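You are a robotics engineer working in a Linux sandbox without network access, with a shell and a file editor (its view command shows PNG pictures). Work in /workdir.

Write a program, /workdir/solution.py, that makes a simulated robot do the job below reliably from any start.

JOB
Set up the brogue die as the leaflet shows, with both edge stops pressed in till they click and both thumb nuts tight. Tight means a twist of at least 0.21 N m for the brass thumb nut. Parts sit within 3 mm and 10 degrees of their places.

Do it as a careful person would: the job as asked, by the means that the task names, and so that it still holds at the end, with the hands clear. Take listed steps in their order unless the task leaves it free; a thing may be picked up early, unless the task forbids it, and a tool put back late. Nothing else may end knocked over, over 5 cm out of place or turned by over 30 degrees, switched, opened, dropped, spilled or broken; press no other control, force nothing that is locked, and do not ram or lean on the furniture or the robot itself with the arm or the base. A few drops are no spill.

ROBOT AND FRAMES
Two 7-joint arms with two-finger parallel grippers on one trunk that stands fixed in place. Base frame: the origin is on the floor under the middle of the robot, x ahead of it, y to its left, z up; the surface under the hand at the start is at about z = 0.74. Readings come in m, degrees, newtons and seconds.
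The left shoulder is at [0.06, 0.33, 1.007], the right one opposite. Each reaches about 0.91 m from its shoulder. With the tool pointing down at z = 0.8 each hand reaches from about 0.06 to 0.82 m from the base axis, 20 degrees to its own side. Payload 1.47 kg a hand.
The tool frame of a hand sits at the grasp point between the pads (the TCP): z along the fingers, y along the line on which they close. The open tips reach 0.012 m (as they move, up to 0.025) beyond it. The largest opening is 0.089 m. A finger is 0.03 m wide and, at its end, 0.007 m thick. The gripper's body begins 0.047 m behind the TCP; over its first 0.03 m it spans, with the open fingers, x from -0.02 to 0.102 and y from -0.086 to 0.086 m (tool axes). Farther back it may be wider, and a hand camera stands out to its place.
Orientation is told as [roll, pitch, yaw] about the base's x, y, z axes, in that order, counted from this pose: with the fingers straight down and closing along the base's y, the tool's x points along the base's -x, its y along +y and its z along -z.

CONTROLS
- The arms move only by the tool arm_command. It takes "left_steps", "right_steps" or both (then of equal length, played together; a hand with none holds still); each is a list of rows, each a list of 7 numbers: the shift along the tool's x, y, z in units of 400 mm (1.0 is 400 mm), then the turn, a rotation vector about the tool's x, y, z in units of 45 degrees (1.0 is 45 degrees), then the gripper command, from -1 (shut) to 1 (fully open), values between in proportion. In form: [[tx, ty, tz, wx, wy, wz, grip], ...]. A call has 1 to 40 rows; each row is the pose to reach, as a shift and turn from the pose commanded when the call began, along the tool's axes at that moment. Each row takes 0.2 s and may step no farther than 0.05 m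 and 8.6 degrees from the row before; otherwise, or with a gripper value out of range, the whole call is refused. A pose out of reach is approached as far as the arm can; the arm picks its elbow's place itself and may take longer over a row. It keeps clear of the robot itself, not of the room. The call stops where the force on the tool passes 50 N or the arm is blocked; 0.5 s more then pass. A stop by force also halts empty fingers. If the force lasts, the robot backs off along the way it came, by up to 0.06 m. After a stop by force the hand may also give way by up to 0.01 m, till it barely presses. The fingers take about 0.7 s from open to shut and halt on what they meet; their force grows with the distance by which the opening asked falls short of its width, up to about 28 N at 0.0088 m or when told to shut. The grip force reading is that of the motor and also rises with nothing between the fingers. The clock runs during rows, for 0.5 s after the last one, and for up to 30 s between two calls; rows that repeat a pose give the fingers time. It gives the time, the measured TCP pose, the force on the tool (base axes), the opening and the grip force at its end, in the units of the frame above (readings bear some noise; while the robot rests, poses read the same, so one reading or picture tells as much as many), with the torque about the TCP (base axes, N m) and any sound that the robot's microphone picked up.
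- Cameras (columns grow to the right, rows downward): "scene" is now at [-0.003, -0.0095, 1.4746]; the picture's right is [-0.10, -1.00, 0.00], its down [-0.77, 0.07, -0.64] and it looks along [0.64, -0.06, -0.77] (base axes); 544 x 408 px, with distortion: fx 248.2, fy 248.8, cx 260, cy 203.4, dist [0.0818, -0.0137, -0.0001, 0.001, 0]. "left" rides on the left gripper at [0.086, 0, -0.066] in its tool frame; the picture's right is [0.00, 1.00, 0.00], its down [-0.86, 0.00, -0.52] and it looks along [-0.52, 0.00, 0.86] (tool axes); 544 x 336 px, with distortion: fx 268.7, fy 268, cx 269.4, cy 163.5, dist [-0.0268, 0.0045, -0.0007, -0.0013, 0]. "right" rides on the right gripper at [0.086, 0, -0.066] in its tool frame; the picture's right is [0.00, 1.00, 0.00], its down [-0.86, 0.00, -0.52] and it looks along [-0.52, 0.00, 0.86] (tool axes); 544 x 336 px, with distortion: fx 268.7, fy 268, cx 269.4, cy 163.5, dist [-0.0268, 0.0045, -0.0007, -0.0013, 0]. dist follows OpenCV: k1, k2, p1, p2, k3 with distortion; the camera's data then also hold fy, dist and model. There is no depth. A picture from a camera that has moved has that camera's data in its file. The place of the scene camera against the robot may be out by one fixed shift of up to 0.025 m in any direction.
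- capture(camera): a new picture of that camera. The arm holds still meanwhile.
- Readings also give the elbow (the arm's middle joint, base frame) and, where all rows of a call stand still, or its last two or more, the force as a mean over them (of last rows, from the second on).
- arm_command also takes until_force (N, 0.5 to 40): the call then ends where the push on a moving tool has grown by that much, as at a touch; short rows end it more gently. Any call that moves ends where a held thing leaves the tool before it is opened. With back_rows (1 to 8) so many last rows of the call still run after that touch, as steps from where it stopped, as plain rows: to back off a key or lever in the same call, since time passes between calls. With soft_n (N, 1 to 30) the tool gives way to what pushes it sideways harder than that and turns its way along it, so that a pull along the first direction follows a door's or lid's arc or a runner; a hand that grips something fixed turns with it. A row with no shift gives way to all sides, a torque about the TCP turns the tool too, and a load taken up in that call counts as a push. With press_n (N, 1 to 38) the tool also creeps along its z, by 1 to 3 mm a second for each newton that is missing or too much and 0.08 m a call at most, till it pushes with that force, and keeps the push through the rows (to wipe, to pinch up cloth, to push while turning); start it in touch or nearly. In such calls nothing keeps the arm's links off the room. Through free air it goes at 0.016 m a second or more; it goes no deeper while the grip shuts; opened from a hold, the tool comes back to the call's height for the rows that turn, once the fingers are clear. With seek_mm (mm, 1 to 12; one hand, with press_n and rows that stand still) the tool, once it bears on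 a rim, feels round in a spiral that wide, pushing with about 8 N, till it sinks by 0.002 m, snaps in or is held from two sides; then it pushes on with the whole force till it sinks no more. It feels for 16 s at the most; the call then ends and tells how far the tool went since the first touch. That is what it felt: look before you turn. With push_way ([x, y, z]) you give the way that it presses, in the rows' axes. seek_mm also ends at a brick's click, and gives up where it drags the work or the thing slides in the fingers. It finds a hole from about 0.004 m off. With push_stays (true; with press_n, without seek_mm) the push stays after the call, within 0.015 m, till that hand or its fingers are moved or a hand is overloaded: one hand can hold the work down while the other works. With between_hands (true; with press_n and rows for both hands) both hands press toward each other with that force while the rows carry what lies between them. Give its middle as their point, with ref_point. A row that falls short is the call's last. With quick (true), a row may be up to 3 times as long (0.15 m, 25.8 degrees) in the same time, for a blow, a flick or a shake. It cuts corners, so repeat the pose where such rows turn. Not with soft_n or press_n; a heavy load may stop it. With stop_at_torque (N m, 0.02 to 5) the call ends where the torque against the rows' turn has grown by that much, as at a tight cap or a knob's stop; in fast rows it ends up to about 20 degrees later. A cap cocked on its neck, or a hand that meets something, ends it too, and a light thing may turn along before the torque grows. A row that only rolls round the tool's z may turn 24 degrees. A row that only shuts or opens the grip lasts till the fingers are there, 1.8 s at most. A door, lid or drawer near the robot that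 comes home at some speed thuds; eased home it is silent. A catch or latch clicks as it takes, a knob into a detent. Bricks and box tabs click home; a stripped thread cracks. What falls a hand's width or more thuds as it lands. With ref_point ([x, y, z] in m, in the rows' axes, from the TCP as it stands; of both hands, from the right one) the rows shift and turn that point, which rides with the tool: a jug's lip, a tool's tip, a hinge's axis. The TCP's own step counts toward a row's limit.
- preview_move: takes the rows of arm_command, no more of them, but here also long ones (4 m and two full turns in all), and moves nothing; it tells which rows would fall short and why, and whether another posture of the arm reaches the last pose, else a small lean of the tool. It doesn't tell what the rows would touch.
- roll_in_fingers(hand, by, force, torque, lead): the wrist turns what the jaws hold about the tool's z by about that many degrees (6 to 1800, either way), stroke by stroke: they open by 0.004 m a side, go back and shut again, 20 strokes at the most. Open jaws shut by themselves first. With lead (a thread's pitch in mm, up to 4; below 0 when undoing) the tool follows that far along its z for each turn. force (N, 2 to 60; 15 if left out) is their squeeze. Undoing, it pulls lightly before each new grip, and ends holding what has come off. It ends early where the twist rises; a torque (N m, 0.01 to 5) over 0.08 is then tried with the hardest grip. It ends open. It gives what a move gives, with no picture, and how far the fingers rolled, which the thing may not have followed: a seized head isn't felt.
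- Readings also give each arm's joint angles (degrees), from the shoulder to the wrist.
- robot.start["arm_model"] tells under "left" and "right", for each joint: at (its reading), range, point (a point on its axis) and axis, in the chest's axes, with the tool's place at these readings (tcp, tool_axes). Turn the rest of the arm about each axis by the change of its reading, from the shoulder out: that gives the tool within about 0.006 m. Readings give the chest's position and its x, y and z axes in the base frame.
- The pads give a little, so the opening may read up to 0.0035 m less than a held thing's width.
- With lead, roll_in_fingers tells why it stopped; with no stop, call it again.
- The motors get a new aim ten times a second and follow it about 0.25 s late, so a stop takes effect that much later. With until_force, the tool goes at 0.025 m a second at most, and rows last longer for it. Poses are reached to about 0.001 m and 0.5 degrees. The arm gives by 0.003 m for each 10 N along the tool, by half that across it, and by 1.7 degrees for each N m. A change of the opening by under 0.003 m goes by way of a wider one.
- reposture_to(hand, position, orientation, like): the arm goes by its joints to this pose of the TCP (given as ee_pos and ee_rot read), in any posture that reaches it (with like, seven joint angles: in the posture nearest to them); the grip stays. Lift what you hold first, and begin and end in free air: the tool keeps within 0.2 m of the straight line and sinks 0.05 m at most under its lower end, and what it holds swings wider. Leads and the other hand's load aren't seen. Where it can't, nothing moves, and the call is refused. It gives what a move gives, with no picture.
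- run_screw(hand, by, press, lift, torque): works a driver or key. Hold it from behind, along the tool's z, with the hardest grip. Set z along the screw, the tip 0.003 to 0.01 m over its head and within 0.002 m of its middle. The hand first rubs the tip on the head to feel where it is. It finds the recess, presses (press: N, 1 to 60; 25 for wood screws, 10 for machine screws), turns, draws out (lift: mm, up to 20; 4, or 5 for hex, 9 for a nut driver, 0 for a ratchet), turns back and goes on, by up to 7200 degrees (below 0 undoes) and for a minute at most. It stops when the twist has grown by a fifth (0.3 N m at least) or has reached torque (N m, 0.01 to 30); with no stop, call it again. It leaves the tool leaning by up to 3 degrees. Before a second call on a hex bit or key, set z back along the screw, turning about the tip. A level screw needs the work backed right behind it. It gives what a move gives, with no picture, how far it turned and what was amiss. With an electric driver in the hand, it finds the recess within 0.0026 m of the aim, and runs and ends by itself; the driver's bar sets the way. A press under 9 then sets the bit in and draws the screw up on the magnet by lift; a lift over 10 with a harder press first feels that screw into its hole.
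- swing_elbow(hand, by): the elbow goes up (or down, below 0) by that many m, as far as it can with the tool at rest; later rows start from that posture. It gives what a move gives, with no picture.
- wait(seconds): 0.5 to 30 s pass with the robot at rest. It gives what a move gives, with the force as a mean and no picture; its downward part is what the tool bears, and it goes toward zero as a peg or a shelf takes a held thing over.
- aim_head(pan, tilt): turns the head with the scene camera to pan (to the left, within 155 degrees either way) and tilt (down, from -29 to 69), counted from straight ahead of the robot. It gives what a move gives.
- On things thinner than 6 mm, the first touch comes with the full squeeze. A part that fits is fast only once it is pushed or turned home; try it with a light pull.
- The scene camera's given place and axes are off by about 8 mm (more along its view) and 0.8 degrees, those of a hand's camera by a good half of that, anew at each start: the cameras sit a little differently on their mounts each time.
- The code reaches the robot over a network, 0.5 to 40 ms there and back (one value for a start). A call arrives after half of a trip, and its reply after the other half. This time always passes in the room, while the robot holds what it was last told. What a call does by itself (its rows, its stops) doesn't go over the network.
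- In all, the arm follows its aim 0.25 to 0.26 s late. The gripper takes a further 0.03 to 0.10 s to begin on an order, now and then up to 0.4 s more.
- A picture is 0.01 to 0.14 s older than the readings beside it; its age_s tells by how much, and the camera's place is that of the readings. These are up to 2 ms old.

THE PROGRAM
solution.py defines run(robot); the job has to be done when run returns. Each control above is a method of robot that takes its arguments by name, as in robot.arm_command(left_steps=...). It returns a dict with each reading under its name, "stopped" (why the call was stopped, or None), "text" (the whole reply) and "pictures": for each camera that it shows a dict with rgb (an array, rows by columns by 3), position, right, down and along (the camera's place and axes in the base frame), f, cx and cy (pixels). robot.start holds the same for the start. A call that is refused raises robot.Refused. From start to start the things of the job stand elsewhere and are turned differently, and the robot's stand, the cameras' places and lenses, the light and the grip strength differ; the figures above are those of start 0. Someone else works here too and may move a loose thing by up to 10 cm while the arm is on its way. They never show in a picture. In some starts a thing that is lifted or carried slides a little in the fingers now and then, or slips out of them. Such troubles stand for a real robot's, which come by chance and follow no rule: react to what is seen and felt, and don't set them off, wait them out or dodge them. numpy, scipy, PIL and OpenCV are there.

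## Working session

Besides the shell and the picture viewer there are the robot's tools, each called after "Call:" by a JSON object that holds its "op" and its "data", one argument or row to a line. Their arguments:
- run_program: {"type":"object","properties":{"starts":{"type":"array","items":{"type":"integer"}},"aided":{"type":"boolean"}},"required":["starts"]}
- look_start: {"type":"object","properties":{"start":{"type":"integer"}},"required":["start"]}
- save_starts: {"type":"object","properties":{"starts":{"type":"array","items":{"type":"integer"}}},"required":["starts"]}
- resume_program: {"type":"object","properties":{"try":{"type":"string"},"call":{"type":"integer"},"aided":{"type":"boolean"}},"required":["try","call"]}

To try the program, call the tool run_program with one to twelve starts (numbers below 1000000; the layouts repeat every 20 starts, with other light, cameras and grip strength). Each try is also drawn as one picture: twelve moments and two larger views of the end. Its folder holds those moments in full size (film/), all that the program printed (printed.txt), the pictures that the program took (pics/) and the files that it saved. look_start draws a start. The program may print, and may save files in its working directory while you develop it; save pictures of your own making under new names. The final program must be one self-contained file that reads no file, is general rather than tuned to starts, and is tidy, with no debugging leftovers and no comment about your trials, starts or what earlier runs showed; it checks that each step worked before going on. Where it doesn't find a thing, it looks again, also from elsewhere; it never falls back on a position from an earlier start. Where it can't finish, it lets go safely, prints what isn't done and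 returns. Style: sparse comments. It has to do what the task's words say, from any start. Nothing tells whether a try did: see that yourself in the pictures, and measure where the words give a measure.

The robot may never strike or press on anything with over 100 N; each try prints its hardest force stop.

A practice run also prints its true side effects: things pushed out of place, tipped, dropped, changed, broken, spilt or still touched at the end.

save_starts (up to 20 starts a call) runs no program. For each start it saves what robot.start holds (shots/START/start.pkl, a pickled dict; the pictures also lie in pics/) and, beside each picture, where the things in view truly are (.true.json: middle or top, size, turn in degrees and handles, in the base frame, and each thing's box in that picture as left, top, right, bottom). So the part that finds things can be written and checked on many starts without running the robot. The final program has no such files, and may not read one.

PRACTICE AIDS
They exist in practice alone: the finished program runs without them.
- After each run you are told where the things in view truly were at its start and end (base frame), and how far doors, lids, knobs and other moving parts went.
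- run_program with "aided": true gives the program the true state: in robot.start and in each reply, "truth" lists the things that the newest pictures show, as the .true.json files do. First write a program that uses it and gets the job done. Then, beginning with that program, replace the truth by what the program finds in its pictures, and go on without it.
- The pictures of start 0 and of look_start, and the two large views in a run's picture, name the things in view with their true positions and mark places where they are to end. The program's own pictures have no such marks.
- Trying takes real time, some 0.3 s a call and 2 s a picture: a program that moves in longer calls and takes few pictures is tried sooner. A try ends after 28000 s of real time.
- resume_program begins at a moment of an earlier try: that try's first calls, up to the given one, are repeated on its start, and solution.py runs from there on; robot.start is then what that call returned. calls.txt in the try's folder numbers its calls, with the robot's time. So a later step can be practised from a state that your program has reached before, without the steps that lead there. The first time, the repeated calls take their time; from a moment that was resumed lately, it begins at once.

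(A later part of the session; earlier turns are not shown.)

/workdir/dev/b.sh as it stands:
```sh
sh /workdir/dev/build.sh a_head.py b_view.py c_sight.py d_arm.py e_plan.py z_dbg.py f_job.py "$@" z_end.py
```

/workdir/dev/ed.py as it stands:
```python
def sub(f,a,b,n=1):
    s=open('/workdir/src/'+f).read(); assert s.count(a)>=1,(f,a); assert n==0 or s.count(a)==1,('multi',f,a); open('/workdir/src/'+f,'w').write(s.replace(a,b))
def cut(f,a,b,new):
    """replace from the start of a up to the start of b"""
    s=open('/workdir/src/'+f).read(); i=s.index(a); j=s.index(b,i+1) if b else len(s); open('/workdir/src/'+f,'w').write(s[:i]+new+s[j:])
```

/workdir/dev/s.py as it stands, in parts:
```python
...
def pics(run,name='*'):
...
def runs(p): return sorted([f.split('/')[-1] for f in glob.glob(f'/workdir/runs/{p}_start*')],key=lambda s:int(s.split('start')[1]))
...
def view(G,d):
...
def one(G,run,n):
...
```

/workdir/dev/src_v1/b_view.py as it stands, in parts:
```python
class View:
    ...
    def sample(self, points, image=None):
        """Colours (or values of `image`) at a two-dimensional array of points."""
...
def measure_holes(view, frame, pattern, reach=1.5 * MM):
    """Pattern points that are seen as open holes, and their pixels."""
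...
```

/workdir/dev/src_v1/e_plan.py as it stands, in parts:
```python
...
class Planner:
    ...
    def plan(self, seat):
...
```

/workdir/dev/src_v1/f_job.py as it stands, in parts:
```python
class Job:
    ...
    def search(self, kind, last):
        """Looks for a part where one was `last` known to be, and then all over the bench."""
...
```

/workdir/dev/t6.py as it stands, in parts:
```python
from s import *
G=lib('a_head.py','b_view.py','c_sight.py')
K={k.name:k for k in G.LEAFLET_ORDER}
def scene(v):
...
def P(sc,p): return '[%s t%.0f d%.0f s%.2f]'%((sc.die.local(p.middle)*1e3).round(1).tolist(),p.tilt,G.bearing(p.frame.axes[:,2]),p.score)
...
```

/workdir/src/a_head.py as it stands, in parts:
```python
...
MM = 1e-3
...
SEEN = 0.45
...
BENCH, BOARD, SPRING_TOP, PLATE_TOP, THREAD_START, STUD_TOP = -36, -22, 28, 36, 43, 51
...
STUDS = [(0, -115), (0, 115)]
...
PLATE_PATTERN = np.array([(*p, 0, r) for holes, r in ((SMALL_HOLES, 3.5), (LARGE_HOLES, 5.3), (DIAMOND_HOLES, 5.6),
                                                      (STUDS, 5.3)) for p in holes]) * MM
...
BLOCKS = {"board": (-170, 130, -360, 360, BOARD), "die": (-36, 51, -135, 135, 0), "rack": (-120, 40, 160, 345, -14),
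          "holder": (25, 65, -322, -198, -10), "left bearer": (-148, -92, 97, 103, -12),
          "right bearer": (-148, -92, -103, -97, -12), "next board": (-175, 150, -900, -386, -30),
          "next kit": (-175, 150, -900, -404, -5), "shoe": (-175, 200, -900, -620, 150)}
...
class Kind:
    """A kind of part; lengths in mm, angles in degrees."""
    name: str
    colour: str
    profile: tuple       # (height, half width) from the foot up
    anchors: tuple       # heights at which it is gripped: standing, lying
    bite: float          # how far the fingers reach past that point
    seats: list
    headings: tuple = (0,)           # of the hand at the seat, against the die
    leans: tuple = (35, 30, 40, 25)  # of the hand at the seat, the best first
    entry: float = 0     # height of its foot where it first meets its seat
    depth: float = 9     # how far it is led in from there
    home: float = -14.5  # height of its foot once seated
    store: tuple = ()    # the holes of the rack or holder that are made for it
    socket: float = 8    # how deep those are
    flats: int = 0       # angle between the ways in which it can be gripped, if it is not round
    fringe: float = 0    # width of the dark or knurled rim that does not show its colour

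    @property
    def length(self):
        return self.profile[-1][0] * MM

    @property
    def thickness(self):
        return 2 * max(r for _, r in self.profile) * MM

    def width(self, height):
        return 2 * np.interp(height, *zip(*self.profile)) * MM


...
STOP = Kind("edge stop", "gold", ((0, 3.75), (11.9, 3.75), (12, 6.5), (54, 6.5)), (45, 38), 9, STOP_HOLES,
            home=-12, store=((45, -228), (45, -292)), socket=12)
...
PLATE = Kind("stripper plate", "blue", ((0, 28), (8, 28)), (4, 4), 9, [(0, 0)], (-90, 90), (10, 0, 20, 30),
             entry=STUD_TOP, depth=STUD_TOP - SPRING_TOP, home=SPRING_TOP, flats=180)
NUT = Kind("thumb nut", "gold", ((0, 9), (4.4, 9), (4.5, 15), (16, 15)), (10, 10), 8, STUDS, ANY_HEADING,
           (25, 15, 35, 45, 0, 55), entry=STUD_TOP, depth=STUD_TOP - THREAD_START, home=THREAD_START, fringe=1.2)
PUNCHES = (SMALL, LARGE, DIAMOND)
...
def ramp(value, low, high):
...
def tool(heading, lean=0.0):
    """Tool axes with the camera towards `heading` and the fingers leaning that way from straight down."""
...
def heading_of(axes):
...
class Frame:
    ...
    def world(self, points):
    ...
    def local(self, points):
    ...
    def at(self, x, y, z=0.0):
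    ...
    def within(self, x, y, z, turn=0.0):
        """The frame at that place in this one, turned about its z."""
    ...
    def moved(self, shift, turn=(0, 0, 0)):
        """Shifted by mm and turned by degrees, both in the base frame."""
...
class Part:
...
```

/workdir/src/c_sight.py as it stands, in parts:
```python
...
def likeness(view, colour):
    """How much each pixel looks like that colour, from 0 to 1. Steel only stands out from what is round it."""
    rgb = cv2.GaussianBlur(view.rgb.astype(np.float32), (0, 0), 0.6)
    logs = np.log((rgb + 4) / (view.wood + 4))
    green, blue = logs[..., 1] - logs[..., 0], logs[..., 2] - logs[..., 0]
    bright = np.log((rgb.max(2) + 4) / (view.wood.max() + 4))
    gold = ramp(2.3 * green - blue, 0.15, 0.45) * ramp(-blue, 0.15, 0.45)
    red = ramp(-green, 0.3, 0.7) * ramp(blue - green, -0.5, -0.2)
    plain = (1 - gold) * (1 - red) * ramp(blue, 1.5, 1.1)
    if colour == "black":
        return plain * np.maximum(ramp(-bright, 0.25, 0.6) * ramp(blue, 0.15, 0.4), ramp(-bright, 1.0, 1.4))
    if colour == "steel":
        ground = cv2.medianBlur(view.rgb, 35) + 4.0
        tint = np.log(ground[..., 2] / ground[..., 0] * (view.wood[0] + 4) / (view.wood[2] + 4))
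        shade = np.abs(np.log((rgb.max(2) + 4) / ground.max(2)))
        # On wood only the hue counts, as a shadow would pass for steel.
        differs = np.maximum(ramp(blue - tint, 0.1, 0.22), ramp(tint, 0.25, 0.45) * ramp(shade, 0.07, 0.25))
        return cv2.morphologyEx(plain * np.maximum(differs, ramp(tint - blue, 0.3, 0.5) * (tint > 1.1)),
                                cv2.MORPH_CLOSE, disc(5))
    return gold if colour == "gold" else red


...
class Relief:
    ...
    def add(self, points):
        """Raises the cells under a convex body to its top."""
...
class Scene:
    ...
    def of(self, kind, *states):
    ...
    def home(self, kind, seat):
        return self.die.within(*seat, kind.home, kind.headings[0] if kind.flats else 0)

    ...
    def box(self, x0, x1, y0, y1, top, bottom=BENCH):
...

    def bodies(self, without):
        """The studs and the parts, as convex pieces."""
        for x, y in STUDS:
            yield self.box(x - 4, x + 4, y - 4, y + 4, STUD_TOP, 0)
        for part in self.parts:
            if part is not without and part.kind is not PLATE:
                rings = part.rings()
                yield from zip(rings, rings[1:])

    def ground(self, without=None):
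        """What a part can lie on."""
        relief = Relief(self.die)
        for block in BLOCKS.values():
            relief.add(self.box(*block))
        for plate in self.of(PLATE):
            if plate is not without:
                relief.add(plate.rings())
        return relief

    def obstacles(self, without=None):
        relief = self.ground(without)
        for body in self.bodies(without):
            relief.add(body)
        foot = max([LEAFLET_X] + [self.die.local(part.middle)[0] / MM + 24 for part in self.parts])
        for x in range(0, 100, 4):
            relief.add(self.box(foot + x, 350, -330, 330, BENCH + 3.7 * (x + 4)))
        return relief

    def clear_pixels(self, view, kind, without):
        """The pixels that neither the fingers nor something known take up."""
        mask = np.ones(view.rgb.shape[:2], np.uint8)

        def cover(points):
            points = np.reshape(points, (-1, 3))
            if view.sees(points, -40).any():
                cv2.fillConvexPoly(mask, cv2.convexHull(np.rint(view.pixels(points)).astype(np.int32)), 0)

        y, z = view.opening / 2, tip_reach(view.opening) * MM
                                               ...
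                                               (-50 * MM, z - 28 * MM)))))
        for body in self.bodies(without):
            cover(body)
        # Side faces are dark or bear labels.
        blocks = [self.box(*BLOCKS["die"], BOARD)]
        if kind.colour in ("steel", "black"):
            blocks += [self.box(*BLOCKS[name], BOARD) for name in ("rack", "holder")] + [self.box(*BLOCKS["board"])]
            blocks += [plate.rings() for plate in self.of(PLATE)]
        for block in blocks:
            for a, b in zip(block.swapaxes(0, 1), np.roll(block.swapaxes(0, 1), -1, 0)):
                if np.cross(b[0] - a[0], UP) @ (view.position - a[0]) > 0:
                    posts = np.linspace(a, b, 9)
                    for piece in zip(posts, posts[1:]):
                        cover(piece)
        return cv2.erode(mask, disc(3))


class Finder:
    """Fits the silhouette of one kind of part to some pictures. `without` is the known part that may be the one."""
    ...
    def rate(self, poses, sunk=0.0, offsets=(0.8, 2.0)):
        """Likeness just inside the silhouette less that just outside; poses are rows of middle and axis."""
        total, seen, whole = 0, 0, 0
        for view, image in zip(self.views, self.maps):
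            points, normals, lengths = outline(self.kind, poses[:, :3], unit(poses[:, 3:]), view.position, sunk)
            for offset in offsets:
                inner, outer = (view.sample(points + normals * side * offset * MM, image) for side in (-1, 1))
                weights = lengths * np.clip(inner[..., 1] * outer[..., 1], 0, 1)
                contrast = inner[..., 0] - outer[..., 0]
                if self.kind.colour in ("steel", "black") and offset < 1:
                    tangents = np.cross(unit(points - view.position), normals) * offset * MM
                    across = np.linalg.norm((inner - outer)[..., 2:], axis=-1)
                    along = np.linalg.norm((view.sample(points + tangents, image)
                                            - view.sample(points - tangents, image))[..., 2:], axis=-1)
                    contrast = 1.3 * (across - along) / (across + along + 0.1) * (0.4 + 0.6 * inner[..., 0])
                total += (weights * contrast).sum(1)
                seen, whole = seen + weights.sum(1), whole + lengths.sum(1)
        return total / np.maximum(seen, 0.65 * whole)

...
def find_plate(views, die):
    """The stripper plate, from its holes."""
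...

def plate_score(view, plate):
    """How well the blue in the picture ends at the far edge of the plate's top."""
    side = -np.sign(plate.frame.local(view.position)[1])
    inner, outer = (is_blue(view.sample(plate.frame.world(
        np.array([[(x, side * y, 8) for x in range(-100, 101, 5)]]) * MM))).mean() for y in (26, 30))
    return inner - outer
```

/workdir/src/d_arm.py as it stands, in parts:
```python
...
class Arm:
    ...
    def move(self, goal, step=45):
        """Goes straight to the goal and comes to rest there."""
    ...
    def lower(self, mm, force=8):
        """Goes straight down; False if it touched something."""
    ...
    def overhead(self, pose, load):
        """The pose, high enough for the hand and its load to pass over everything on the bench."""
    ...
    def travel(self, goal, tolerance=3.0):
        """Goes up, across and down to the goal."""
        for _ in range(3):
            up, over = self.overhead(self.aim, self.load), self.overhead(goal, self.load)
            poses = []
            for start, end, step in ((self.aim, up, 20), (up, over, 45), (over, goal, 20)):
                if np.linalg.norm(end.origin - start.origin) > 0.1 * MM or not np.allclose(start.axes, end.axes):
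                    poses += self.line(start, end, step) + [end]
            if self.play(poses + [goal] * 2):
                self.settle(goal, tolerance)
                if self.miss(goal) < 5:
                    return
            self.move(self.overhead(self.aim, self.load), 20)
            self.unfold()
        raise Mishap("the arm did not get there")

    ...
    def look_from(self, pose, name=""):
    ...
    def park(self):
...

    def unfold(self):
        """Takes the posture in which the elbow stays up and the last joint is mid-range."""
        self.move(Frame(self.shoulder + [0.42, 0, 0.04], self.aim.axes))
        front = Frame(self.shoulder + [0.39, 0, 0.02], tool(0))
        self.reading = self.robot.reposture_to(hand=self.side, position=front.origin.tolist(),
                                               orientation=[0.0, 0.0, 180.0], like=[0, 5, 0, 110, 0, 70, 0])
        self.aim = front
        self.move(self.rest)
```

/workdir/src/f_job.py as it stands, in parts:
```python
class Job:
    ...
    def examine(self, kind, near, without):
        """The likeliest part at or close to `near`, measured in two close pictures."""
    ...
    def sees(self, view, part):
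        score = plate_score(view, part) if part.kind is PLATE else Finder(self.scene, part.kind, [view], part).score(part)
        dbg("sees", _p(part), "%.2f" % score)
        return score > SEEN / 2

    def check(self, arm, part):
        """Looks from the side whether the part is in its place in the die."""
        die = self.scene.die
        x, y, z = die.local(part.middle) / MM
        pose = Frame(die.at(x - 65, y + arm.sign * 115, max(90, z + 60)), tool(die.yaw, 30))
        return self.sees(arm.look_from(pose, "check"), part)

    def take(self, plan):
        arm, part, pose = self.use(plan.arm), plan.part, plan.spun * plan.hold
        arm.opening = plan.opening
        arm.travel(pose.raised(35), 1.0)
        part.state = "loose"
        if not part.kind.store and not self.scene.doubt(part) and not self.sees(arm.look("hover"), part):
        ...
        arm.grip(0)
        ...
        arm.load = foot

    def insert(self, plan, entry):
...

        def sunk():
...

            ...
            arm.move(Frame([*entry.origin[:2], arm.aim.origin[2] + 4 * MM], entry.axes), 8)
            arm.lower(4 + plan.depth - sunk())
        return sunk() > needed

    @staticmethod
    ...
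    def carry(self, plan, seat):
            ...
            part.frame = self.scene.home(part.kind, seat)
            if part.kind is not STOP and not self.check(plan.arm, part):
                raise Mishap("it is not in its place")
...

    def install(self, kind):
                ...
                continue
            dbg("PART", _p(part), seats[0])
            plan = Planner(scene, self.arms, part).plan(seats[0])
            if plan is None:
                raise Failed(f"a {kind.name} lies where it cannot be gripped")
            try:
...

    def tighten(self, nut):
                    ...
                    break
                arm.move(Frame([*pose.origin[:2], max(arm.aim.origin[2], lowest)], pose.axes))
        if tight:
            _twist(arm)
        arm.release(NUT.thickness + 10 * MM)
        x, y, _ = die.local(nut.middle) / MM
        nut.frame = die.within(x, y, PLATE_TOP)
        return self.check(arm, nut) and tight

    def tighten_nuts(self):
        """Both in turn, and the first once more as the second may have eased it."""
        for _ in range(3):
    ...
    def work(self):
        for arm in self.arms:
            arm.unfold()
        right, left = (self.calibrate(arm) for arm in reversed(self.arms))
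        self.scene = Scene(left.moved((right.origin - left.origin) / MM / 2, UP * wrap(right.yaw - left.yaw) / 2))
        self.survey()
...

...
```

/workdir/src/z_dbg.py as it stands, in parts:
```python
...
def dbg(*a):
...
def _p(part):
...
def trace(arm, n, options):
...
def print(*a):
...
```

View /workdir/dev/v.png

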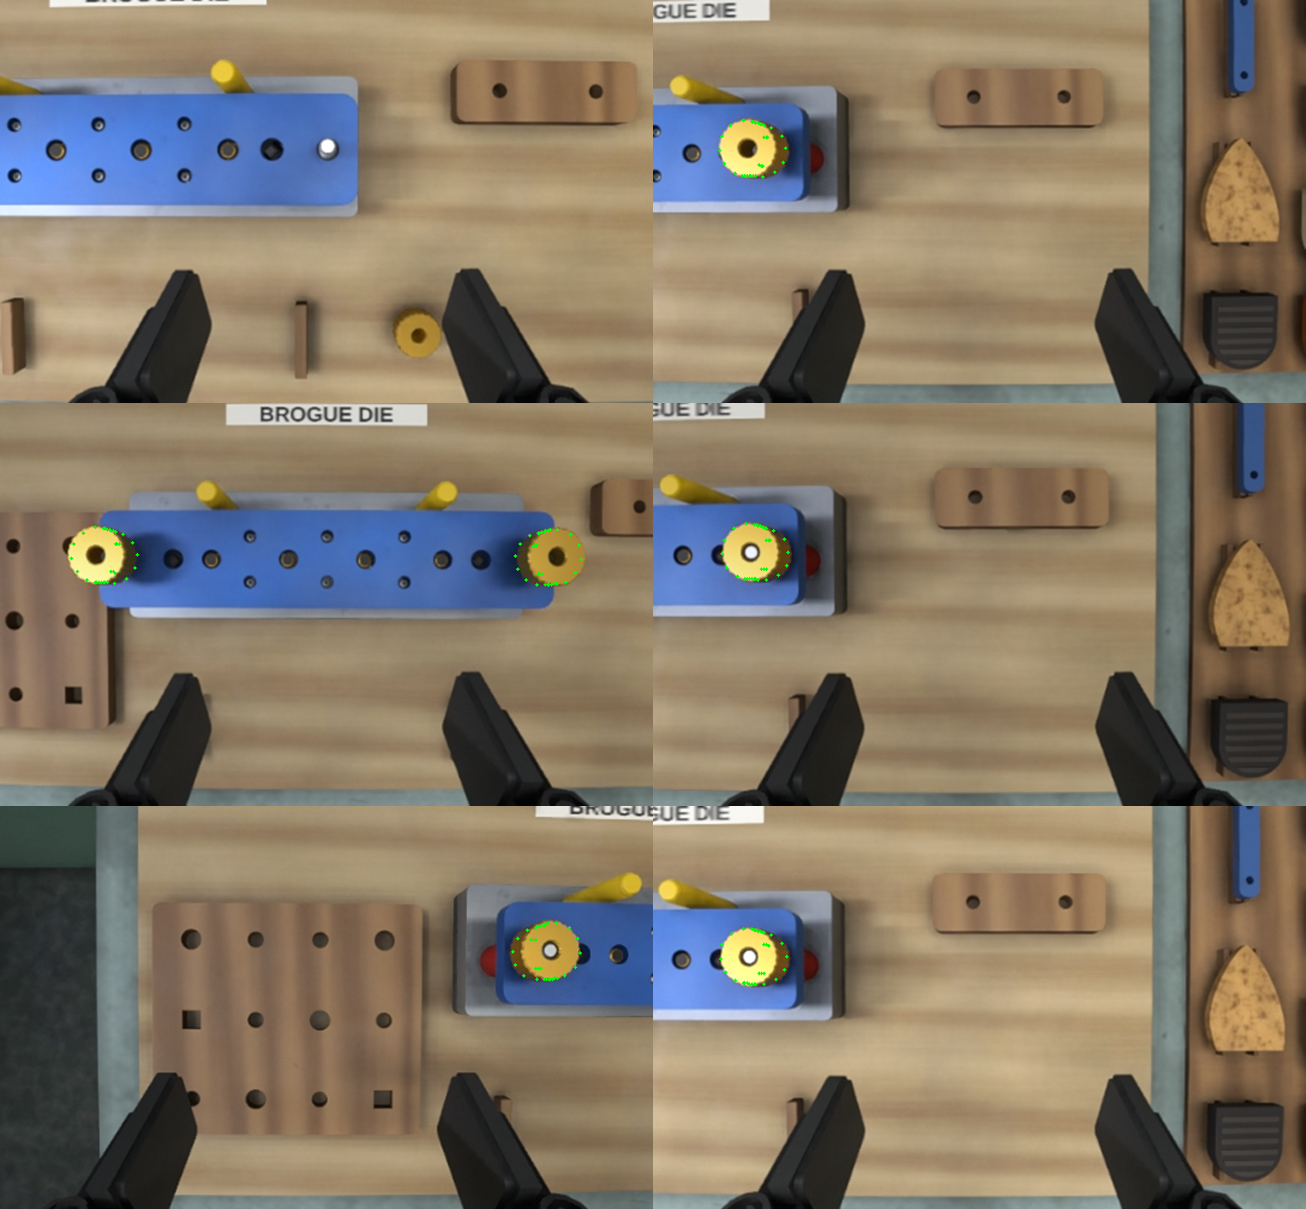

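```bash
cd /workdir/dev; python3 - <<'E'
from ed import *
sub('a_head.py','''    @property
    def length(self):''','''    @property
    def drab(self):
        return self.colour in ("steel", "black")

    @property
    def length(self):''')
cut('c_sight.py','    def bodies(','    def ground(','''    def studs(self):
        return [self.box(x - 4, x + 4, y - 4, y + 4, STUD_TOP, 0) for x, y in STUDS]

''')
sub('c_sight.py','''        for body in self.bodies(without):
            relief.add(body)
''','''        for body in self.studs() + [piece for part in self.parts if part is not without for piece in part.pieces()]:
            relief.add(body)
''')
cut('c_sight.py','''        for body in self.bodies(without):
            cover(body)''','''        for block in blocks:''','''        hidden = PUNCHES if self.of(PLATE, "seated") else ()
        for part in self.parts:
            alike = part.kind.colour == kind.colour or kind.drab and part.kind is not PLATE
            for piece in part.pieces() if alike and part is not without and part.kind not in hidden else ():
                cover(piece)
        # Side faces are dark, and the die's front bears a yellow label.
        blocks = [self.box(-36, -35, -50, 50, 0, BOARD)]
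        if kind.drab:
            for stud in self.studs():
                cover(stud)
            blocks = [self.box(*BLOCKS[name], BOARD) for name in ("die", "rack", "holder")]
            blocks += [self.box(*BLOCKS["board"])] + [plate.rings() for plate in self.of(PLATE)]
''')
sub('c_sight.py','if self.kind.colour in ("steel", "black") and offset < 1:','if self.kind.drab and offset < 1:')
sub('c_sight.py','''"""The pixels that neither the fingers nor something known take up."""''','''"""The pixels that show neither the fingers nor a known thing that could pass for the kind."""''')
s=open('/workdir/src/a_head.py').read().rstrip('\n')
open('/workdir/src/a_head.py','w').write(s+'''

    def pieces(self):
        """Its body as convex pieces."""
        rings = self.rings()
        return zip(rings, rings[1:])


''')
cut('c_sight.py','def plate_score',None,'')
sub('f_job.py','''        score = plate_score(view, part) if part.kind is PLATE else Finder(self.scene, part.kind, [view], part).score(part)
''','''        if part.kind is PLATE:
            holes = measure_holes(view, part.frame.within(0, 0, PLATE.length / MM, 90), PLATE_PATTERN, MM)[0]
            dbg("sees plate holes", len(holes))
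            return len(holes) >= 3
        score = Finder(self.scene, part.kind, [view], part).score(part)
''')
cut('f_job.py','    def check(','    def take(','''    def view_of(self, arm, part):
        """A slanting picture of a part in the die."""
        die = self.scene.die
        x, y, z = die.local(part.middle) / MM
        pose = Frame(die.at(x - 125, y + arm.sign * 40, max(90, z + 65)), tool(die.yaw - arm.sign * 90, 30))
        return arm.look_from(pose, "check")

    def is_seated(self, arm, part):
        if part.kind is not PLATE:
            return part.kind is STOP or self.sees(self.view_of(arm, part), part)
        seen = self.examine(PLATE, part.middle, part)
        return seen is not None and seen.tilt < 1.5 and np.linalg.norm(seen.middle - part.middle) < 3 * MM

''')
sub('f_job.py','if part.kind is not STOP and not self.check(plan.arm, part):','if not self.is_seated(plan.arm, part):')
sub('c_sight.py','''        return self.die.within(*seat, kind.home, kind.headings[0] if kind.flats else 0)''','''        return self.die.within(*seat, kind.home, kind.headings[0] if kind.flats else 0)''')
sub('f_job.py','''            arm.lower(4 + plan.depth - sunk())
        return sunk() > needed
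''','''            arm.lower(4 + plan.depth - sunk())
        return sunk() > 0.6 * plan.depth
''')
sub('f_job.py','''            dbg("PART", _p(part), seats[0])
''','''            dbg("PART", _p(part), seats[0])
            for arm in self.arms:
                arm.ease()
''')
sub('f_job.py','''                arm.move(Frame([*pose.origin[:2], max(arm.aim.origin[2], lowest)], pose.axes))
''','''                arm.move(Frame([*pose.origin[:2], max(arm.aim.origin[2], lowest)], tool(heading_of(arm.aim.axes))))
''')
sub('f_job.py','''        x, y, _ = die.local(nut.middle) / MM
        nut.frame = die.within(x, y, PLATE_TOP)
        return self.check(arm, nut) and tight''','''        x, y, _ = die.local(nut.middle) / MM
        nut.frame = die.within(x, y, PLATE_TOP)
        finder = Finder(self.scene, NUT, [self.view_of(arm, nut)], nut)
        down, up = (finder.score(Part(NUT, die.within(x, y, z))) for z in (PLATE_TOP, THREAD_START))
        dbg("nut down %.2f up %.2f" % (down, up), tight)
        return tight and down > max(up, SEEN / 2)''')
sub('f_job.py','''        for arm in self.arms:
            arm.unfold()
''','''        for arm in self.arms:
            arm.unfold()
            arm.park()
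''')
sub('d_arm.py','''        """Goes up, across and down to the goal."""
''','''        """Goes up, across and down to the goal."""
        if self.load is None:
            self.ease()
''')
sub('d_arm.py','''            self.move(self.overhead(self.aim, self.load), 20)
            self.unfold()
''','''            self.unfold()
''')
cut('d_arm.py','    def unfold(',None,'''    def unfold(self):
        """Takes the posture in which the elbow stays up and the last joint is mid-range."""
        self.move(self.overhead(self.aim, self.load), 20)
        self.move(Frame(self.shoulder + [0.42, 0, 0.04], self.aim.axes))
        front = Frame(self.shoulder + [0.39, 0, 0.02], tool(0))
        try:
            self.reading = self.robot.reposture_to(hand=self.side, position=front.origin.tolist(),
                                                   orientation=[0.0, 0.0, 180.0], like=[0, 5, 0, 110, 0, 70, 0])
            self.aim = front
            trace(self, -1, {})
        except self.robot.Refused:
            self.move(front)

    def ease(self):
        """Unfolds the arm where its joints have wound up."""
        if np.any(np.abs(self.reading[self.side + "_joint angles"])[2::2] > (60, 85, 125)):
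            self.unfold()


''')
E
sh b.sh; cat > t8.py <<'E'
from t6 import *
R='015_start10'
v=one(G,R,53); sc=scene(v); p=sc.of(G.PLATE)[0]
for d in ((0,0),(1.5,0),(3,0),(0,3),(0,44)):
    print(d,len(G.measure_holes(v,p.frame.moved([*d,0]).within(0,0,8,90),G.PLATE_PATTERN,G.MM)[0]))
for ns in ([54],[58],[62],[54,62],[63]):
    vs=[one(G,R,n) for n in ns]; print(ns,[P(sc,p) for p in G.find_plate(vs,v.die)])
for n in (58,62,63,64,65):
    v=one(G,R,n); sc=scene(v)
    for p in sc.of(G.NUT):
        if v.sees(p.middle) and sc.die.local(p.middle)[2]>0.03:
            F=G.Finder(sc,G.NUT,[v],p); x,y,_=sc.die.local(p.middle)*1e3
            print(n,round(y),[round(F.score(G.Part(G.NUT,sc.die.within(x,y,z))),2) for z in (36,43)])
E
python3 t8.py
```

```text
(0, 0) 12
(1.5, 0) 12
(3, 0) 12
(0, 3) 10
(0, 44) 7
[54] ['[[0.5, -0.2, 31.9] t0 d-26 s1.00]']
[58] []
[62] ['[[0.5, -0.3, 31.7] t1 d7 s1.00]']
[54, 62] ['[[0.5, -0.3, 31.9] t0 d20 s1.00]']
[63] []
58 -115 [np.float64(0.19), np.float64(0.64)]
62 -115 [np.float64(0.23), np.float64(0.56)]
62 115 [np.float64(0.19), np.float64(0.19)]
63 -115 [np.float64(0.63), np.float64(0.22)]
64 115 [np.float64(0.88), np.float64(0.37)]
65 -115 [np.float64(0.54), np.float64(0.16)]
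```

```bash
cd /workdir/dev; cat > t8.py <<'E'
from t6 import *
R='015_start10'
for n,y in ((62,115),(58,-115),(65,-115)):
    v=one(G,R,n); D=v.die
    P_=D.world(np.array([[(10*np.cos(a),y+10*np.sin(a),59 if n<63 else 52) for a in np.arange(0,6,1.)]])*1e-3)
    print(n,v.wood,v.sample(P_).round().astype(int).tolist())
for r in runs('011')+runs('012')+runs('010'):
    out=[]
    for side in ('left','right'):
        ds=[d for d in pics(r,'cal') if d.get('side')==side]
        if ds:
            im=np.concatenate([d['picture']['rgb'].reshape(-1,3) for d in ds]).astype(float)
            w=im[(im[:,0]>im[:,2]*1.25)&(im[:,2]>im[:,0]*0.5)&(im[:,1]<im[:,0])]
            out.append((np.percentile(w,50,axis=0).astype(int).tolist(),np.percentile(w,99.5,axis=0).astype(int).tolist()))
    print(r,out)
E
python3 t8.py
```

```text
62 [150.19133 131.47278 104.17954] [[[243, 215, 111], [248, 228, 128], [249, 241, 151], [250, 247, 159], [249, 238, 144], [248, 224, 123]]]
58 [150.19133 131.47278 104.17954] [[[245, 208, 98], [254, 223, 114], [255, 240, 136], [255, 244, 142], [255, 233, 125], [250, 215, 105]]]
65 [150.19133 131.47278 104.17954] [[[255, 227, 108], [255, 242, 125], [255, 255, 151], [255, 255, 156], [255, 254, 138], [254, 234, 115]]]
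011_start1 [([138, 113, 86], [192, 161, 122]), ([126, 100, 76], [170, 141, 108])]
011_start2 [([141, 124, 97], [199, 178, 141]), ([133, 118, 93], [192, 172, 135])]
011_start3 [([135, 110, 79], [187, 154, 119]), ([152, 134, 101], [196, 175, 136])]
011_start5 [([156, 133, 97], [212, 184, 140]), ([164, 133, 96], [228, 190, 151])]
011_start6 [([135, 116, 88], [178, 156, 119]), ([149, 125, 95], [194, 166, 128])]
011_start7 [([136, 107, 74], [211, 189, 163]), ([145, 123, 90], [187, 162, 122])]
011_start9 [([133, 108, 83], [182, 152, 117]), ([160, 132, 103], [223, 189, 146])]
011_start11 [([152, 130, 102], [200, 173, 140]), ([155, 135, 108], [208, 183, 148])]
011_start12 [([170, 149, 117], [230, 203, 159]), ([174, 151, 114], [231, 202, 154])]
011_start13 [([177, 155, 122], [231, 208, 165]), ([177, 155, 122], [224, 200, 158])]
011_start14 [([158, 129, 91], [215, 181, 134]), ([156, 125, 91], [210, 173, 128])]
011_start15 [([140, 116, 89], [185, 158, 121]), ([140, 110, 81], [195, 158, 116])]
012_start16 [([117, 101, 79], [154, 138, 109])]
012_start17 [([130, 110, 84], [182, 156, 118])]
012_start19 [([146, 121, 89], [196, 168, 127])]
012_start20 [([172, 147, 106], [226, 197, 147])]
012_start23 [([136, 111, 80], [180, 152, 112])]
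010_start4 [([125, 103, 76], [166, 141, 105])]
010_start8 [([144, 120, 88], [182, 156, 119])]
010_start10 [([144, 125, 98], [186, 166, 134])]
010_start18 [([122, 103, 75], [159, 138, 100])]
```

```bash
cd /workdir/dev; python3 - <<'E'
from ed import *
sub('c_sight.py','''    gold = ramp(2.3 * green - blue, 0.15, 0.45) * ramp(-blue, 0.15, 0.45)
''','''    glare = ramp(rgb[..., 1], 210, 230) * ramp(rgb[..., 1] - rgb[..., 2], 40, 65)
    gold = np.maximum(glare, ramp(2.3 * green - blue, 0.15, 0.45) * ramp(-blue, 0.15, 0.45))
''')
cut('f_job.py','''            holes = measure_holes(view, part''','''        score = Finder''','''            top = part.frame.within(0, 0, PLATE.length / MM, 90)
            points, pixels = measure_holes(view, top, PLATE_PATTERN)
            dbg("sees plate holes", np.linalg.norm(view.pixels(top.world(points)) - pixels, axis=1).round(1))
            return (np.linalg.norm(view.pixels(top.world(points)) - pixels, axis=1) < 4).sum() >= 8
''')
E
sh b.sh; cat > t8.py <<'E'
from t6 import *
R='015_start10'
for n in (58,62,63,64,65):
    v=one(G,R,n); sc=scene(v)
    for p in sc.of(G.NUT):
        if v.sees(p.middle) and sc.die.local(p.middle)[2]>0.03:
            F=G.Finder(sc,G.NUT,[v],p); x,y,_=sc.die.local(p.middle)*1e3
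            print(n,round(y),[round(float(F.score(G.Part(G.NUT,sc.die.within(x,y,z)))),2) for z in (36,43)])
v=one(G,R,53); sc=scene(v); p=sc.of(G.PLATE)[0]
for d in ((0,0),(1.5,0),(3,0),(0,3),(0,44)):
    top=p.frame.moved([*d,0]).within(0,0,8,90); a,b=G.measure_holes(v,top,G.PLATE_PATTERN); print(d,np.linalg.norm(v.pixels(top.world(a))-b,axis=1).round(1))
E
python3 t8.py; cat > sum.py <<'E'
import sys,glob,re
import numpy as np
for r in sorted(glob.glob(f'/workdir/runs/{sys.argv[1]}_start*'),key=lambda s:int(s.split('start')[1])):
    L=open(r+'/log.txt').read().split('\n')
    seeks=[];cur=''
    sees={}
    for l in L:
        if '# PART' in l: cur=l.split()[2].split('[')[0]
        if 'seek_=' in l: seeks.append(cur[:3])
        m=re.search(r'# sees (\w+)\[.*\] ([-\d.]+)',l)
        if m: sees[m[1][:3]]=min(sees.get(m[1][:3],9),float(m[2]))
    t=[re.search(r' t(\d+) ',l) for l in L]; t=[x[1] for x in t if x]
    print(r.split('/')[-1],'t',t[-1],'unfold',sum(' -1 t' in l for l in L),'short',sum('out of reach' in l for l in L),'noplan',sum(l.endswith('False') and '# plan' in l for l in L),'seek',','.join(seeks),'sees',' '.join('%s%.2f'%kv for kv in sees.items()),'nut',*[l.split('down ')[1].replace(' up ','/').replace(' True','') for l in L if '# nut down' in l],'roll',*re.findall(r'rolled: (\d+)\.0\', \'strokes: \d+\', \'stopped','\n'.join(L)))
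    for i,l in enumerate(L):
        if l.startswith('PRINT') and 'is set up' not in l or 'Traceback' in l: print('    ',i+1,l[:150])
E
```

```text
58 -115 [0.25, 0.86]
62 -115 [0.23, 0.56]
62 115 [0.2, 0.51]
63 -115 [0.79, 0.31]
64 115 [0.88, 0.37]
65 -115 [0.88, 0.37]
(0, 0) [0.6 0.7 0.9 0.6 0.6 0.9 0.6 0.6 0.8 1.  0.7 1.1]
(1.5, 0) [2.4 2.2 2.1 2.4 2.3 2.1 2.7 2.3 2.2 2.  2.8 2. ]
(3, 0) [5.4 4.8 4.4 5.4 5.  4.5 5.9 5.2 4.7 4.2 6.2 4.1]
(0, 3) [5.9 4.3 3.2 6.  4.3 3.1 6.6 5.1 3.7 2.6 7.7 2.2]
(0, 44) [0.6 0.8 0.5 0.6 0.5 0.6 0.8]
```

Call:
{"op": "run_program", "data": {
  "starts": [21,24,28,29,36,38],
  "aided": true
}}

```text
start 21: the program ran to its end; ended at 1273 s after 444 calls; force stops 0; side effects: none; picture: runs/016_start21/film.png
truly, at the start (base frame, m): large punch middle [0.54, 0.244, 0.778], turned -90.0 degrees; large punch middle [0.595, 0.2, 0.778], turned -90.0 degrees; large punch middle [0.65, 0.288, 0.778], turned -90.0 degrees; large punch middle [0.65, 0.156, 0.778], turned -90.0 degrees; small punch middle [0.54, 0.288, 0.778], turned -90.0 degrees; small punch middle [0.54, 0.2, 0.778], turned -90.0 degrees; small punch middle [0.595, 0.244, 0.778], turned -90.0 degrees; small punch middle [0.595, 0.156, 0.778], turned -90.0 degrees; small punch middle [0.65, 0.244, 0.778], turned -90.0 degrees; small punch middle [0.65, 0.2, 0.778], turned -90.0 degrees; diamond punch middle [0.54, 0.156, 0.778], turned -90.0 degrees; diamond punch middle [0.595, 0.288, 0.778], turned -90.0 degrees; blue stripper plate middle [0.515, -0.03, 0.768], turned -90.0 degrees; red rubber spring middle [0.443, -0.161, 0.754], turned -163.0 degrees; red rubber spring middle [0.713, -0.368, 0.768], turned 124.0 degrees; brass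 thumb nut middle [0.555, -0.211, 0.762], turned 135.0 degrees
truly, at the end (base frame, m): large punch middle [0.635, 0.037, 0.786], turned -78.0 degrees; large punch middle [0.635, -0.008, 0.786], turned -79.0 degrees; small punch middle [0.648, 0.014, 0.786], turned -101.0 degrees; small punch middle [0.622, 0.014, 0.786], turned -92.0 degrees; small punch middle [0.622, -0.029, 0.786], turned -79.0 degrees; diamond punch middle [0.635, 0.058, 0.786], turned -135.0 degrees; blue stripper plate middle [0.635, -0.03, 0.808], turned -90.0 degrees; brass thumb nut middle [0.635, 0.086, 0.82], turned 123.0 degrees; yellow edge stop middle [0.672, 0.036, 0.792], turned -90.0 degrees; brass thumb nut middle [0.635, -0.146, 0.82], turned -149.0 degrees; black heel top piece middle [0.508, -0.457, 0.759], turned 0.0 degrees; orange heel lift middle [0.503, -0.538, 0.758], turned 0.0 degrees; left-foot cork filler middle [0.614, -0.456, 0.757], turned 0.0 degrees; cream heel lift middle [0.583, -0.538, 0.758], turned 0.0 degrees; left-foot parts board middle [0.625, -0.556, 0.747], turned -90.0 degrees; red heel lift middle [0.668, -0.538, 0.758], turned 0.0 degrees
large punch: it slipped out of the fingers; looking again
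The die is set up: punches in, edge stops clicked, plate on its springs, thumb nuts tight.

start 24: the program ran to its end; ended at 1325 s after 501 calls; force stops 0; side effects: none; picture: runs/016_start24/film.png
truly, at the start (base frame, m): large punch middle [0.59, 0.194, 0.778], turned -90.0 degrees; large punch middle [0.645, 0.15, 0.778], turned -90.0 degrees; large punch middle [0.7, 0.238, 0.778], turned -90.0 degrees; large punch middle [0.7, 0.106, 0.778], turned -90.0 degrees; small punch middle [0.59, 0.238, 0.778], turned -90.0 degrees; small punch middle [0.59, 0.15, 0.778], turned -90.0 degrees; small punch middle [0.645, 0.194, 0.778], turned -90.0 degrees; small punch middle [0.645, 0.106, 0.778], turned -90.0 degrees; small punch middle [0.7, 0.194, 0.778], turned -90.0 degrees; small punch middle [0.7, 0.15, 0.778], turned -90.0 degrees; diamond punch middle [0.59, 0.106, 0.778], turned -90.0 degrees; diamond punch middle [0.645, 0.238, 0.778], turned -90.0 degrees; blue stripper plate middle [0.565, -0.08, 0.768], turned -90.0 degrees; red rubber spring middle [0.788, -0.347, 0.768], turned 161.0 degrees; red rubber spring middle [0.576, -0.436, 0.768], turned 18.0 degrees; brass thumb nut middle [0.703, -0.463, 0.748], turned 51.0 degrees
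truly, at the end (base frame, m): large punch middle [0.685, -0.014, 0.786], turned -78.0 degrees; large punch middle [0.685, -0.058, 0.786], turned -79.0 degrees; small punch middle [0.698, -0.036, 0.786], turned -90.0 degrees; small punch middle [0.672, -0.035, 0.786], turned -89.0 degrees; small punch middle [0.672, -0.08, 0.786], turned -79.0 degrees; diamond punch middle [0.685, 0.008, 0.786], turned -135.0 degrees; blue stripper plate middle [0.685, -0.079, 0.808], turned -90.0 degrees; brass thumb nut middle [0.685, -0.196, 0.82], turned 68.0 degrees; yellow edge stop middle [0.722, -0.014, 0.792], turned -90.0 degrees; brass thumb nut middle [0.685, 0.036, 0.82], turned -92.0 degrees; black heel top piece middle [0.558, -0.507, 0.759], turned 0.0 degrees; orange heel lift middle [0.553, -0.588, 0.758], turned 0.0 degrees; left-foot cork filler middle [0.664, -0.506, 0.757], turned 0.0 degrees; cream heel lift middle [0.633, -0.588, 0.758], turned 0.0 degrees
edge stop: it did not click; looking again
edge stop: the fingers did not shut on it; looking again
The die is set up: punches in, edge stops clicked, plate on its springs, thumb nuts tight.

start 28: the program ran to its end; ended at 1168 s after 397 calls; force stops 0; side effects: none; picture: runs/016_start28/film.png
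truly, at the start (base frame, m): large punch middle [0.59, 0.194, 0.778], turned -90.0 degrees; large punch middle [0.645, 0.15, 0.778], turned -90.0 degrees; large punch middle [0.7, 0.238, 0.778], turned -90.0 degrees; large punch middle [0.7, 0.106, 0.778], turned -90.0 degrees; small punch middle [0.59, 0.238, 0.778], turned -90.0 degrees; small punch middle [0.59, 0.15, 0.778], turned -90.0 degrees; small punch middle [0.645, 0.194, 0.778], turned -90.0 degrees; small punch middle [0.645, 0.106, 0.778], turned -90.0 degrees; small punch middle [0.7, 0.194, 0.778], turned -90.0 degrees; small punch middle [0.7, 0.15, 0.778], turned -90.0 degrees; diamond punch middle [0.59, 0.106, 0.778], turned -90.0 degrees; diamond punch middle [0.645, 0.238, 0.778], turned -90.0 degrees; blue stripper plate middle [0.565, -0.08, 0.768], turned -90.0 degrees; red rubber spring middle [0.764, -0.079, 0.768], turned -113.0 degrees; red rubber spring middle [0.608, -0.265, 0.768], turned 94.0 degrees; brass thumb nut middle [0.526, -0.311, 0.762], turned 41.0 degrees
truly, at the end (base frame, m): large punch middle [0.685, -0.014, 0.786], turned -80.0 degrees; large punch middle [0.685, -0.058, 0.786], turned -80.0 degrees; small punch middle [0.698, -0.08, 0.786], turned -32.0 degrees; small punch middle [0.698, -0.036, 0.786], turned -91.0 degrees; small punch middle [0.672, -0.036, 0.786], turned -89.0 degrees; small punch middle [0.672, -0.08, 0.786], turned -79.0 degrees; diamond punch middle [0.685, 0.008, 0.786], turned -135.0 degrees; blue stripper plate middle [0.684, -0.08, 0.808], turned -90.0 degrees; brass thumb nut middle [0.685, 0.036, 0.82], turned 123.0 degrees; yellow edge stop middle [0.722, -0.014, 0.792], turned -90.0 degrees; brass thumb nut middle [0.684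, -0.196, 0.82], turned 67.0 degrees; black heel top piece middle [0.557, -0.507, 0.759], turned 0.0 degrees; orange heel lift middle [0.553, -0.588, 0.758], turned 0.0 degrees; left-foot cork filler middle [0.663, -0.507, 0.757], turned 0.0 degrees; cream heel lift middle [0.633, -0.588, 0.758], turned 0.0 degrees
The die is set up: punches in, edge stops clicked, plate on its springs, thumb nuts tight.

start 29: the program ran to its end; ended at 718 s after 358 calls; force stops 0; side effects: none; picture: runs/016_start29/film.png
truly, at the start (base frame, m): large punch middle [0.54, 0.294, 0.778], turned -90.0 degrees; large punch middle [0.595, 0.25, 0.778], turned -90.0 degrees; large punch middle [0.65, 0.338, 0.778], turned -90.0 degrees; large punch middle [0.65, 0.206, 0.778], turned -90.0 degrees; small punch middle [0.54, 0.338, 0.778], turned -90.0 degrees; small punch middle [0.54, 0.25, 0.778], turned -90.0 degrees; small punch middle [0.595, 0.294, 0.778], turned -90.0 degrees; small punch middle [0.595, 0.206, 0.778], turned -90.0 degrees; small punch middle [0.65, 0.294, 0.778], turned -90.0 degrees; small punch middle [0.65, 0.25, 0.778], turned -90.0 degrees; diamond punch middle [0.54, 0.206, 0.778], turned -90.0 degrees; diamond punch middle [0.595, 0.338, 0.778], turned -90.0 degrees; blue stripper plate middle [0.515, 0.02, 0.768], turned -90.0 degrees; red rubber spring middle [0.786, -0.307, 0.751], turned 93.0 degrees; red rubber spring middle [0.706, -0.335, 0.768], turned 68.0 degrees; brass thumb nut middle [0.448, 0.04, 0.748], turned 57.0 degrees
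truly, at the end (base frame, m): large punch middle [0.635, -0.046, 0.786], turned -12.0 degrees; large punch middle [0.635, -0.002, 0.786], turned -34.0 degrees; large punch middle [0.635, 0.086, 0.786], turned -90.0 degrees; large punch middle [0.635, 0.042, 0.786], turned -78.0 degrees; small punch middle [0.648, 0.021, 0.786], turned -168.0 degrees; small punch middle [0.648, -0.024, 0.786], turned -146.0 degrees; small punch middle [0.622, -0.023, 0.786], turned -134.0 degrees; small punch middle [0.648, 0.064, 0.786], turned -123.0 degrees; small punch middle [0.622, 0.065, 0.786], turned -89.0 degrees; small punch middle [0.622, 0.02, 0.786], turned -79.0 degrees; diamond punch middle [0.635, -0.068, 0.786], turned -45.0 degrees; diamond punch middle [0.635, 0.108, 0.786], turned -135.0 degrees; blue stripper plate middle [0.515, 0.02, 0.768], turned -90.0 degrees; red rubber spring middle [0.635, -0.096, 0.818], turned 90.0 degrees; red rubber spring middle [0.635, -0.096, 0.79], turned 69.0 degrees; brass thumb nut middle [0.448, 0.04, 0.748], turned 57.0 degrees
diamond punch: it is not in its place; looking again
spring: it is not in its place; looking again
spring: it is not in its place; looking again
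Stopped: a spring lies where it cannot be gripped. Not done: spring, stripper plate, thumb nut, tightening the thumb nuts.

start 36: the program ran to its end; ended at 1284 s after 494 calls; force stops 0; side effects: none; picture: runs/016_start36/film.png
truly, at the start (base frame, m): large punch middle [0.59, 0.294, 0.778], turned -90.0 degrees; large punch middle [0.645, 0.25, 0.778], turned -90.0 degrees; large punch middle [0.7, 0.338, 0.778], turned -90.0 degrees; large punch middle [0.7, 0.206, 0.778], turned -90.0 degrees; small punch middle [0.59, 0.338, 0.778], turned -90.0 degrees; small punch middle [0.59, 0.25, 0.778], turned -90.0 degrees; small punch middle [0.645, 0.294, 0.778], turned -90.0 degrees; small punch middle [0.645, 0.206, 0.778], turned -90.0 degrees; small punch middle [0.7, 0.294, 0.778], turned -90.0 degrees; small punch middle [0.7, 0.25, 0.778], turned -90.0 degrees; diamond punch middle [0.59, 0.206, 0.778], turned -90.0 degrees; diamond punch middle [0.645, 0.338, 0.778], turned -90.0 degrees; blue stripper plate middle [0.565, 0.02, 0.768], turned -90.0 degrees; red rubber spring middle [0.488, -0.246, 0.75], turned -91.0 degrees; red rubber spring middle [0.775, -0.167, 0.768], turned 78.0 degrees; yellow edge stop middle [0.73, -0.208, 0.781], turned -90.0 degrees
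truly, at the end (base frame, m): large punch middle [0.685, 0.086, 0.786], turned -101.0 degrees; large punch middle [0.685, 0.042, 0.786], turned -78.0 degrees; small punch middle [0.698, 0.064, 0.786], turned -90.0 degrees; small punch middle [0.672, 0.064, 0.786], turned -82.0 degrees; small punch middle [0.672, 0.02, 0.786], turned -90.0 degrees; diamond punch middle [0.685, 0.108, 0.786], turned -135.0 degrees; blue stripper plate middle [0.685, 0.02, 0.808], turned -90.0 degrees; brass thumb nut middle [0.685, -0.096, 0.82], turned -57.0 degrees; yellow edge stop middle [0.722, 0.086, 0.792], turned -105.0 degrees; brass thumb nut middle [0.685, 0.136, 0.82], turned 81.0 degrees; black heel top piece middle [0.557, -0.407, 0.759], turned 0.0 degrees; orange heel lift middle [0.553, -0.488, 0.758], turned 0.0 degrees; cream heel lift middle [0.633, -0.488, 0.758], turned 0.0 degrees; left-foot cork filler middle [0.663, -0.407, 0.757], turned 0.0 degrees; left-foot parts board middle [0.675, -0.507, 0.747], turned -90.0 degrees
thumb nut: it is no longer where it was; looking again
thumb nut: it slipped out of the fingers; looking again
The die is set up: punches in, edge stops clicked, plate on its springs, thumb nuts tight.

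start 38: the program ran to its end; ended at 1094 s after 408 calls; force stops 0; side effects: none; picture: runs/016_start38/film.png
truly, at the start (base frame, m): large punch middle [0.59, 0.144, 0.778], turned -90.0 degrees; large punch middle [0.645, 0.1, 0.778], turned -90.0 degrees; large punch middle [0.7, 0.188, 0.778], turned -90.0 degrees; large punch middle [0.7, 0.056, 0.778], turned -90.0 degrees; small punch middle [0.59, 0.188, 0.778], turned -90.0 degrees; small punch middle [0.59, 0.1, 0.778], turned -90.0 degrees; small punch middle [0.645, 0.144, 0.778], turned -90.0 degrees; small punch middle [0.645, 0.056, 0.778], turned -90.0 degrees; small punch middle [0.7, 0.144, 0.778], turned -90.0 degrees; small punch middle [0.7, 0.1, 0.778], turned -90.0 degrees; diamond punch middle [0.59, 0.056, 0.778], turned -90.0 degrees; diamond punch middle [0.645, 0.188, 0.778], turned -90.0 degrees; blue stripper plate middle [0.565, -0.13, 0.768], turned -90.0 degrees; red rubber spring middle [0.764, -0.378, 0.768], turned 118.0 degrees; red rubber spring middle [0.801, -0.182, 0.768], turned 105.0 degrees; brass thumb nut middle [0.53, -0.356, 0.762], turned -107.0 degrees
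truly, at the end (base frame, m): large punch middle [0.685, -0.152, 0.786], turned -78.0 degrees; large punch middle [0.684, -0.064, 0.786], turned -79.0 degrees; large punch middle [0.685, -0.108, 0.786], turned -57.0 degrees; small punch middle [0.697, -0.13, 0.786], turned -135.0 degrees; small punch middle [0.697, -0.086, 0.786], turned -121.0 degrees; small punch middle [0.672, -0.086, 0.786], turned -90.0 degrees; small punch middle [0.672, -0.13, 0.786], turned -134.0 degrees; diamond punch middle [0.684, -0.042, 0.786], turned -135.0 degrees; blue stripper plate middle [0.685, -0.129, 0.808], turned -90.0 degrees; brass thumb nut middle [0.685, -0.014, 0.82], turned -167.0 degrees; brass thumb nut middle [0.684, -0.246, 0.82], turned 15.0 degrees; black heel top piece middle [0.558, -0.557, 0.759], turned 0.0 degrees; orange heel lift middle [0.553, -0.638, 0.758], turned 0.0 degrees; left-foot cork filler middle [0.664, -0.556, 0.757], turned 0.0 degrees
The die is set up: punches in, edge stops clicked, plate on its springs, thumb nuts tight.
```

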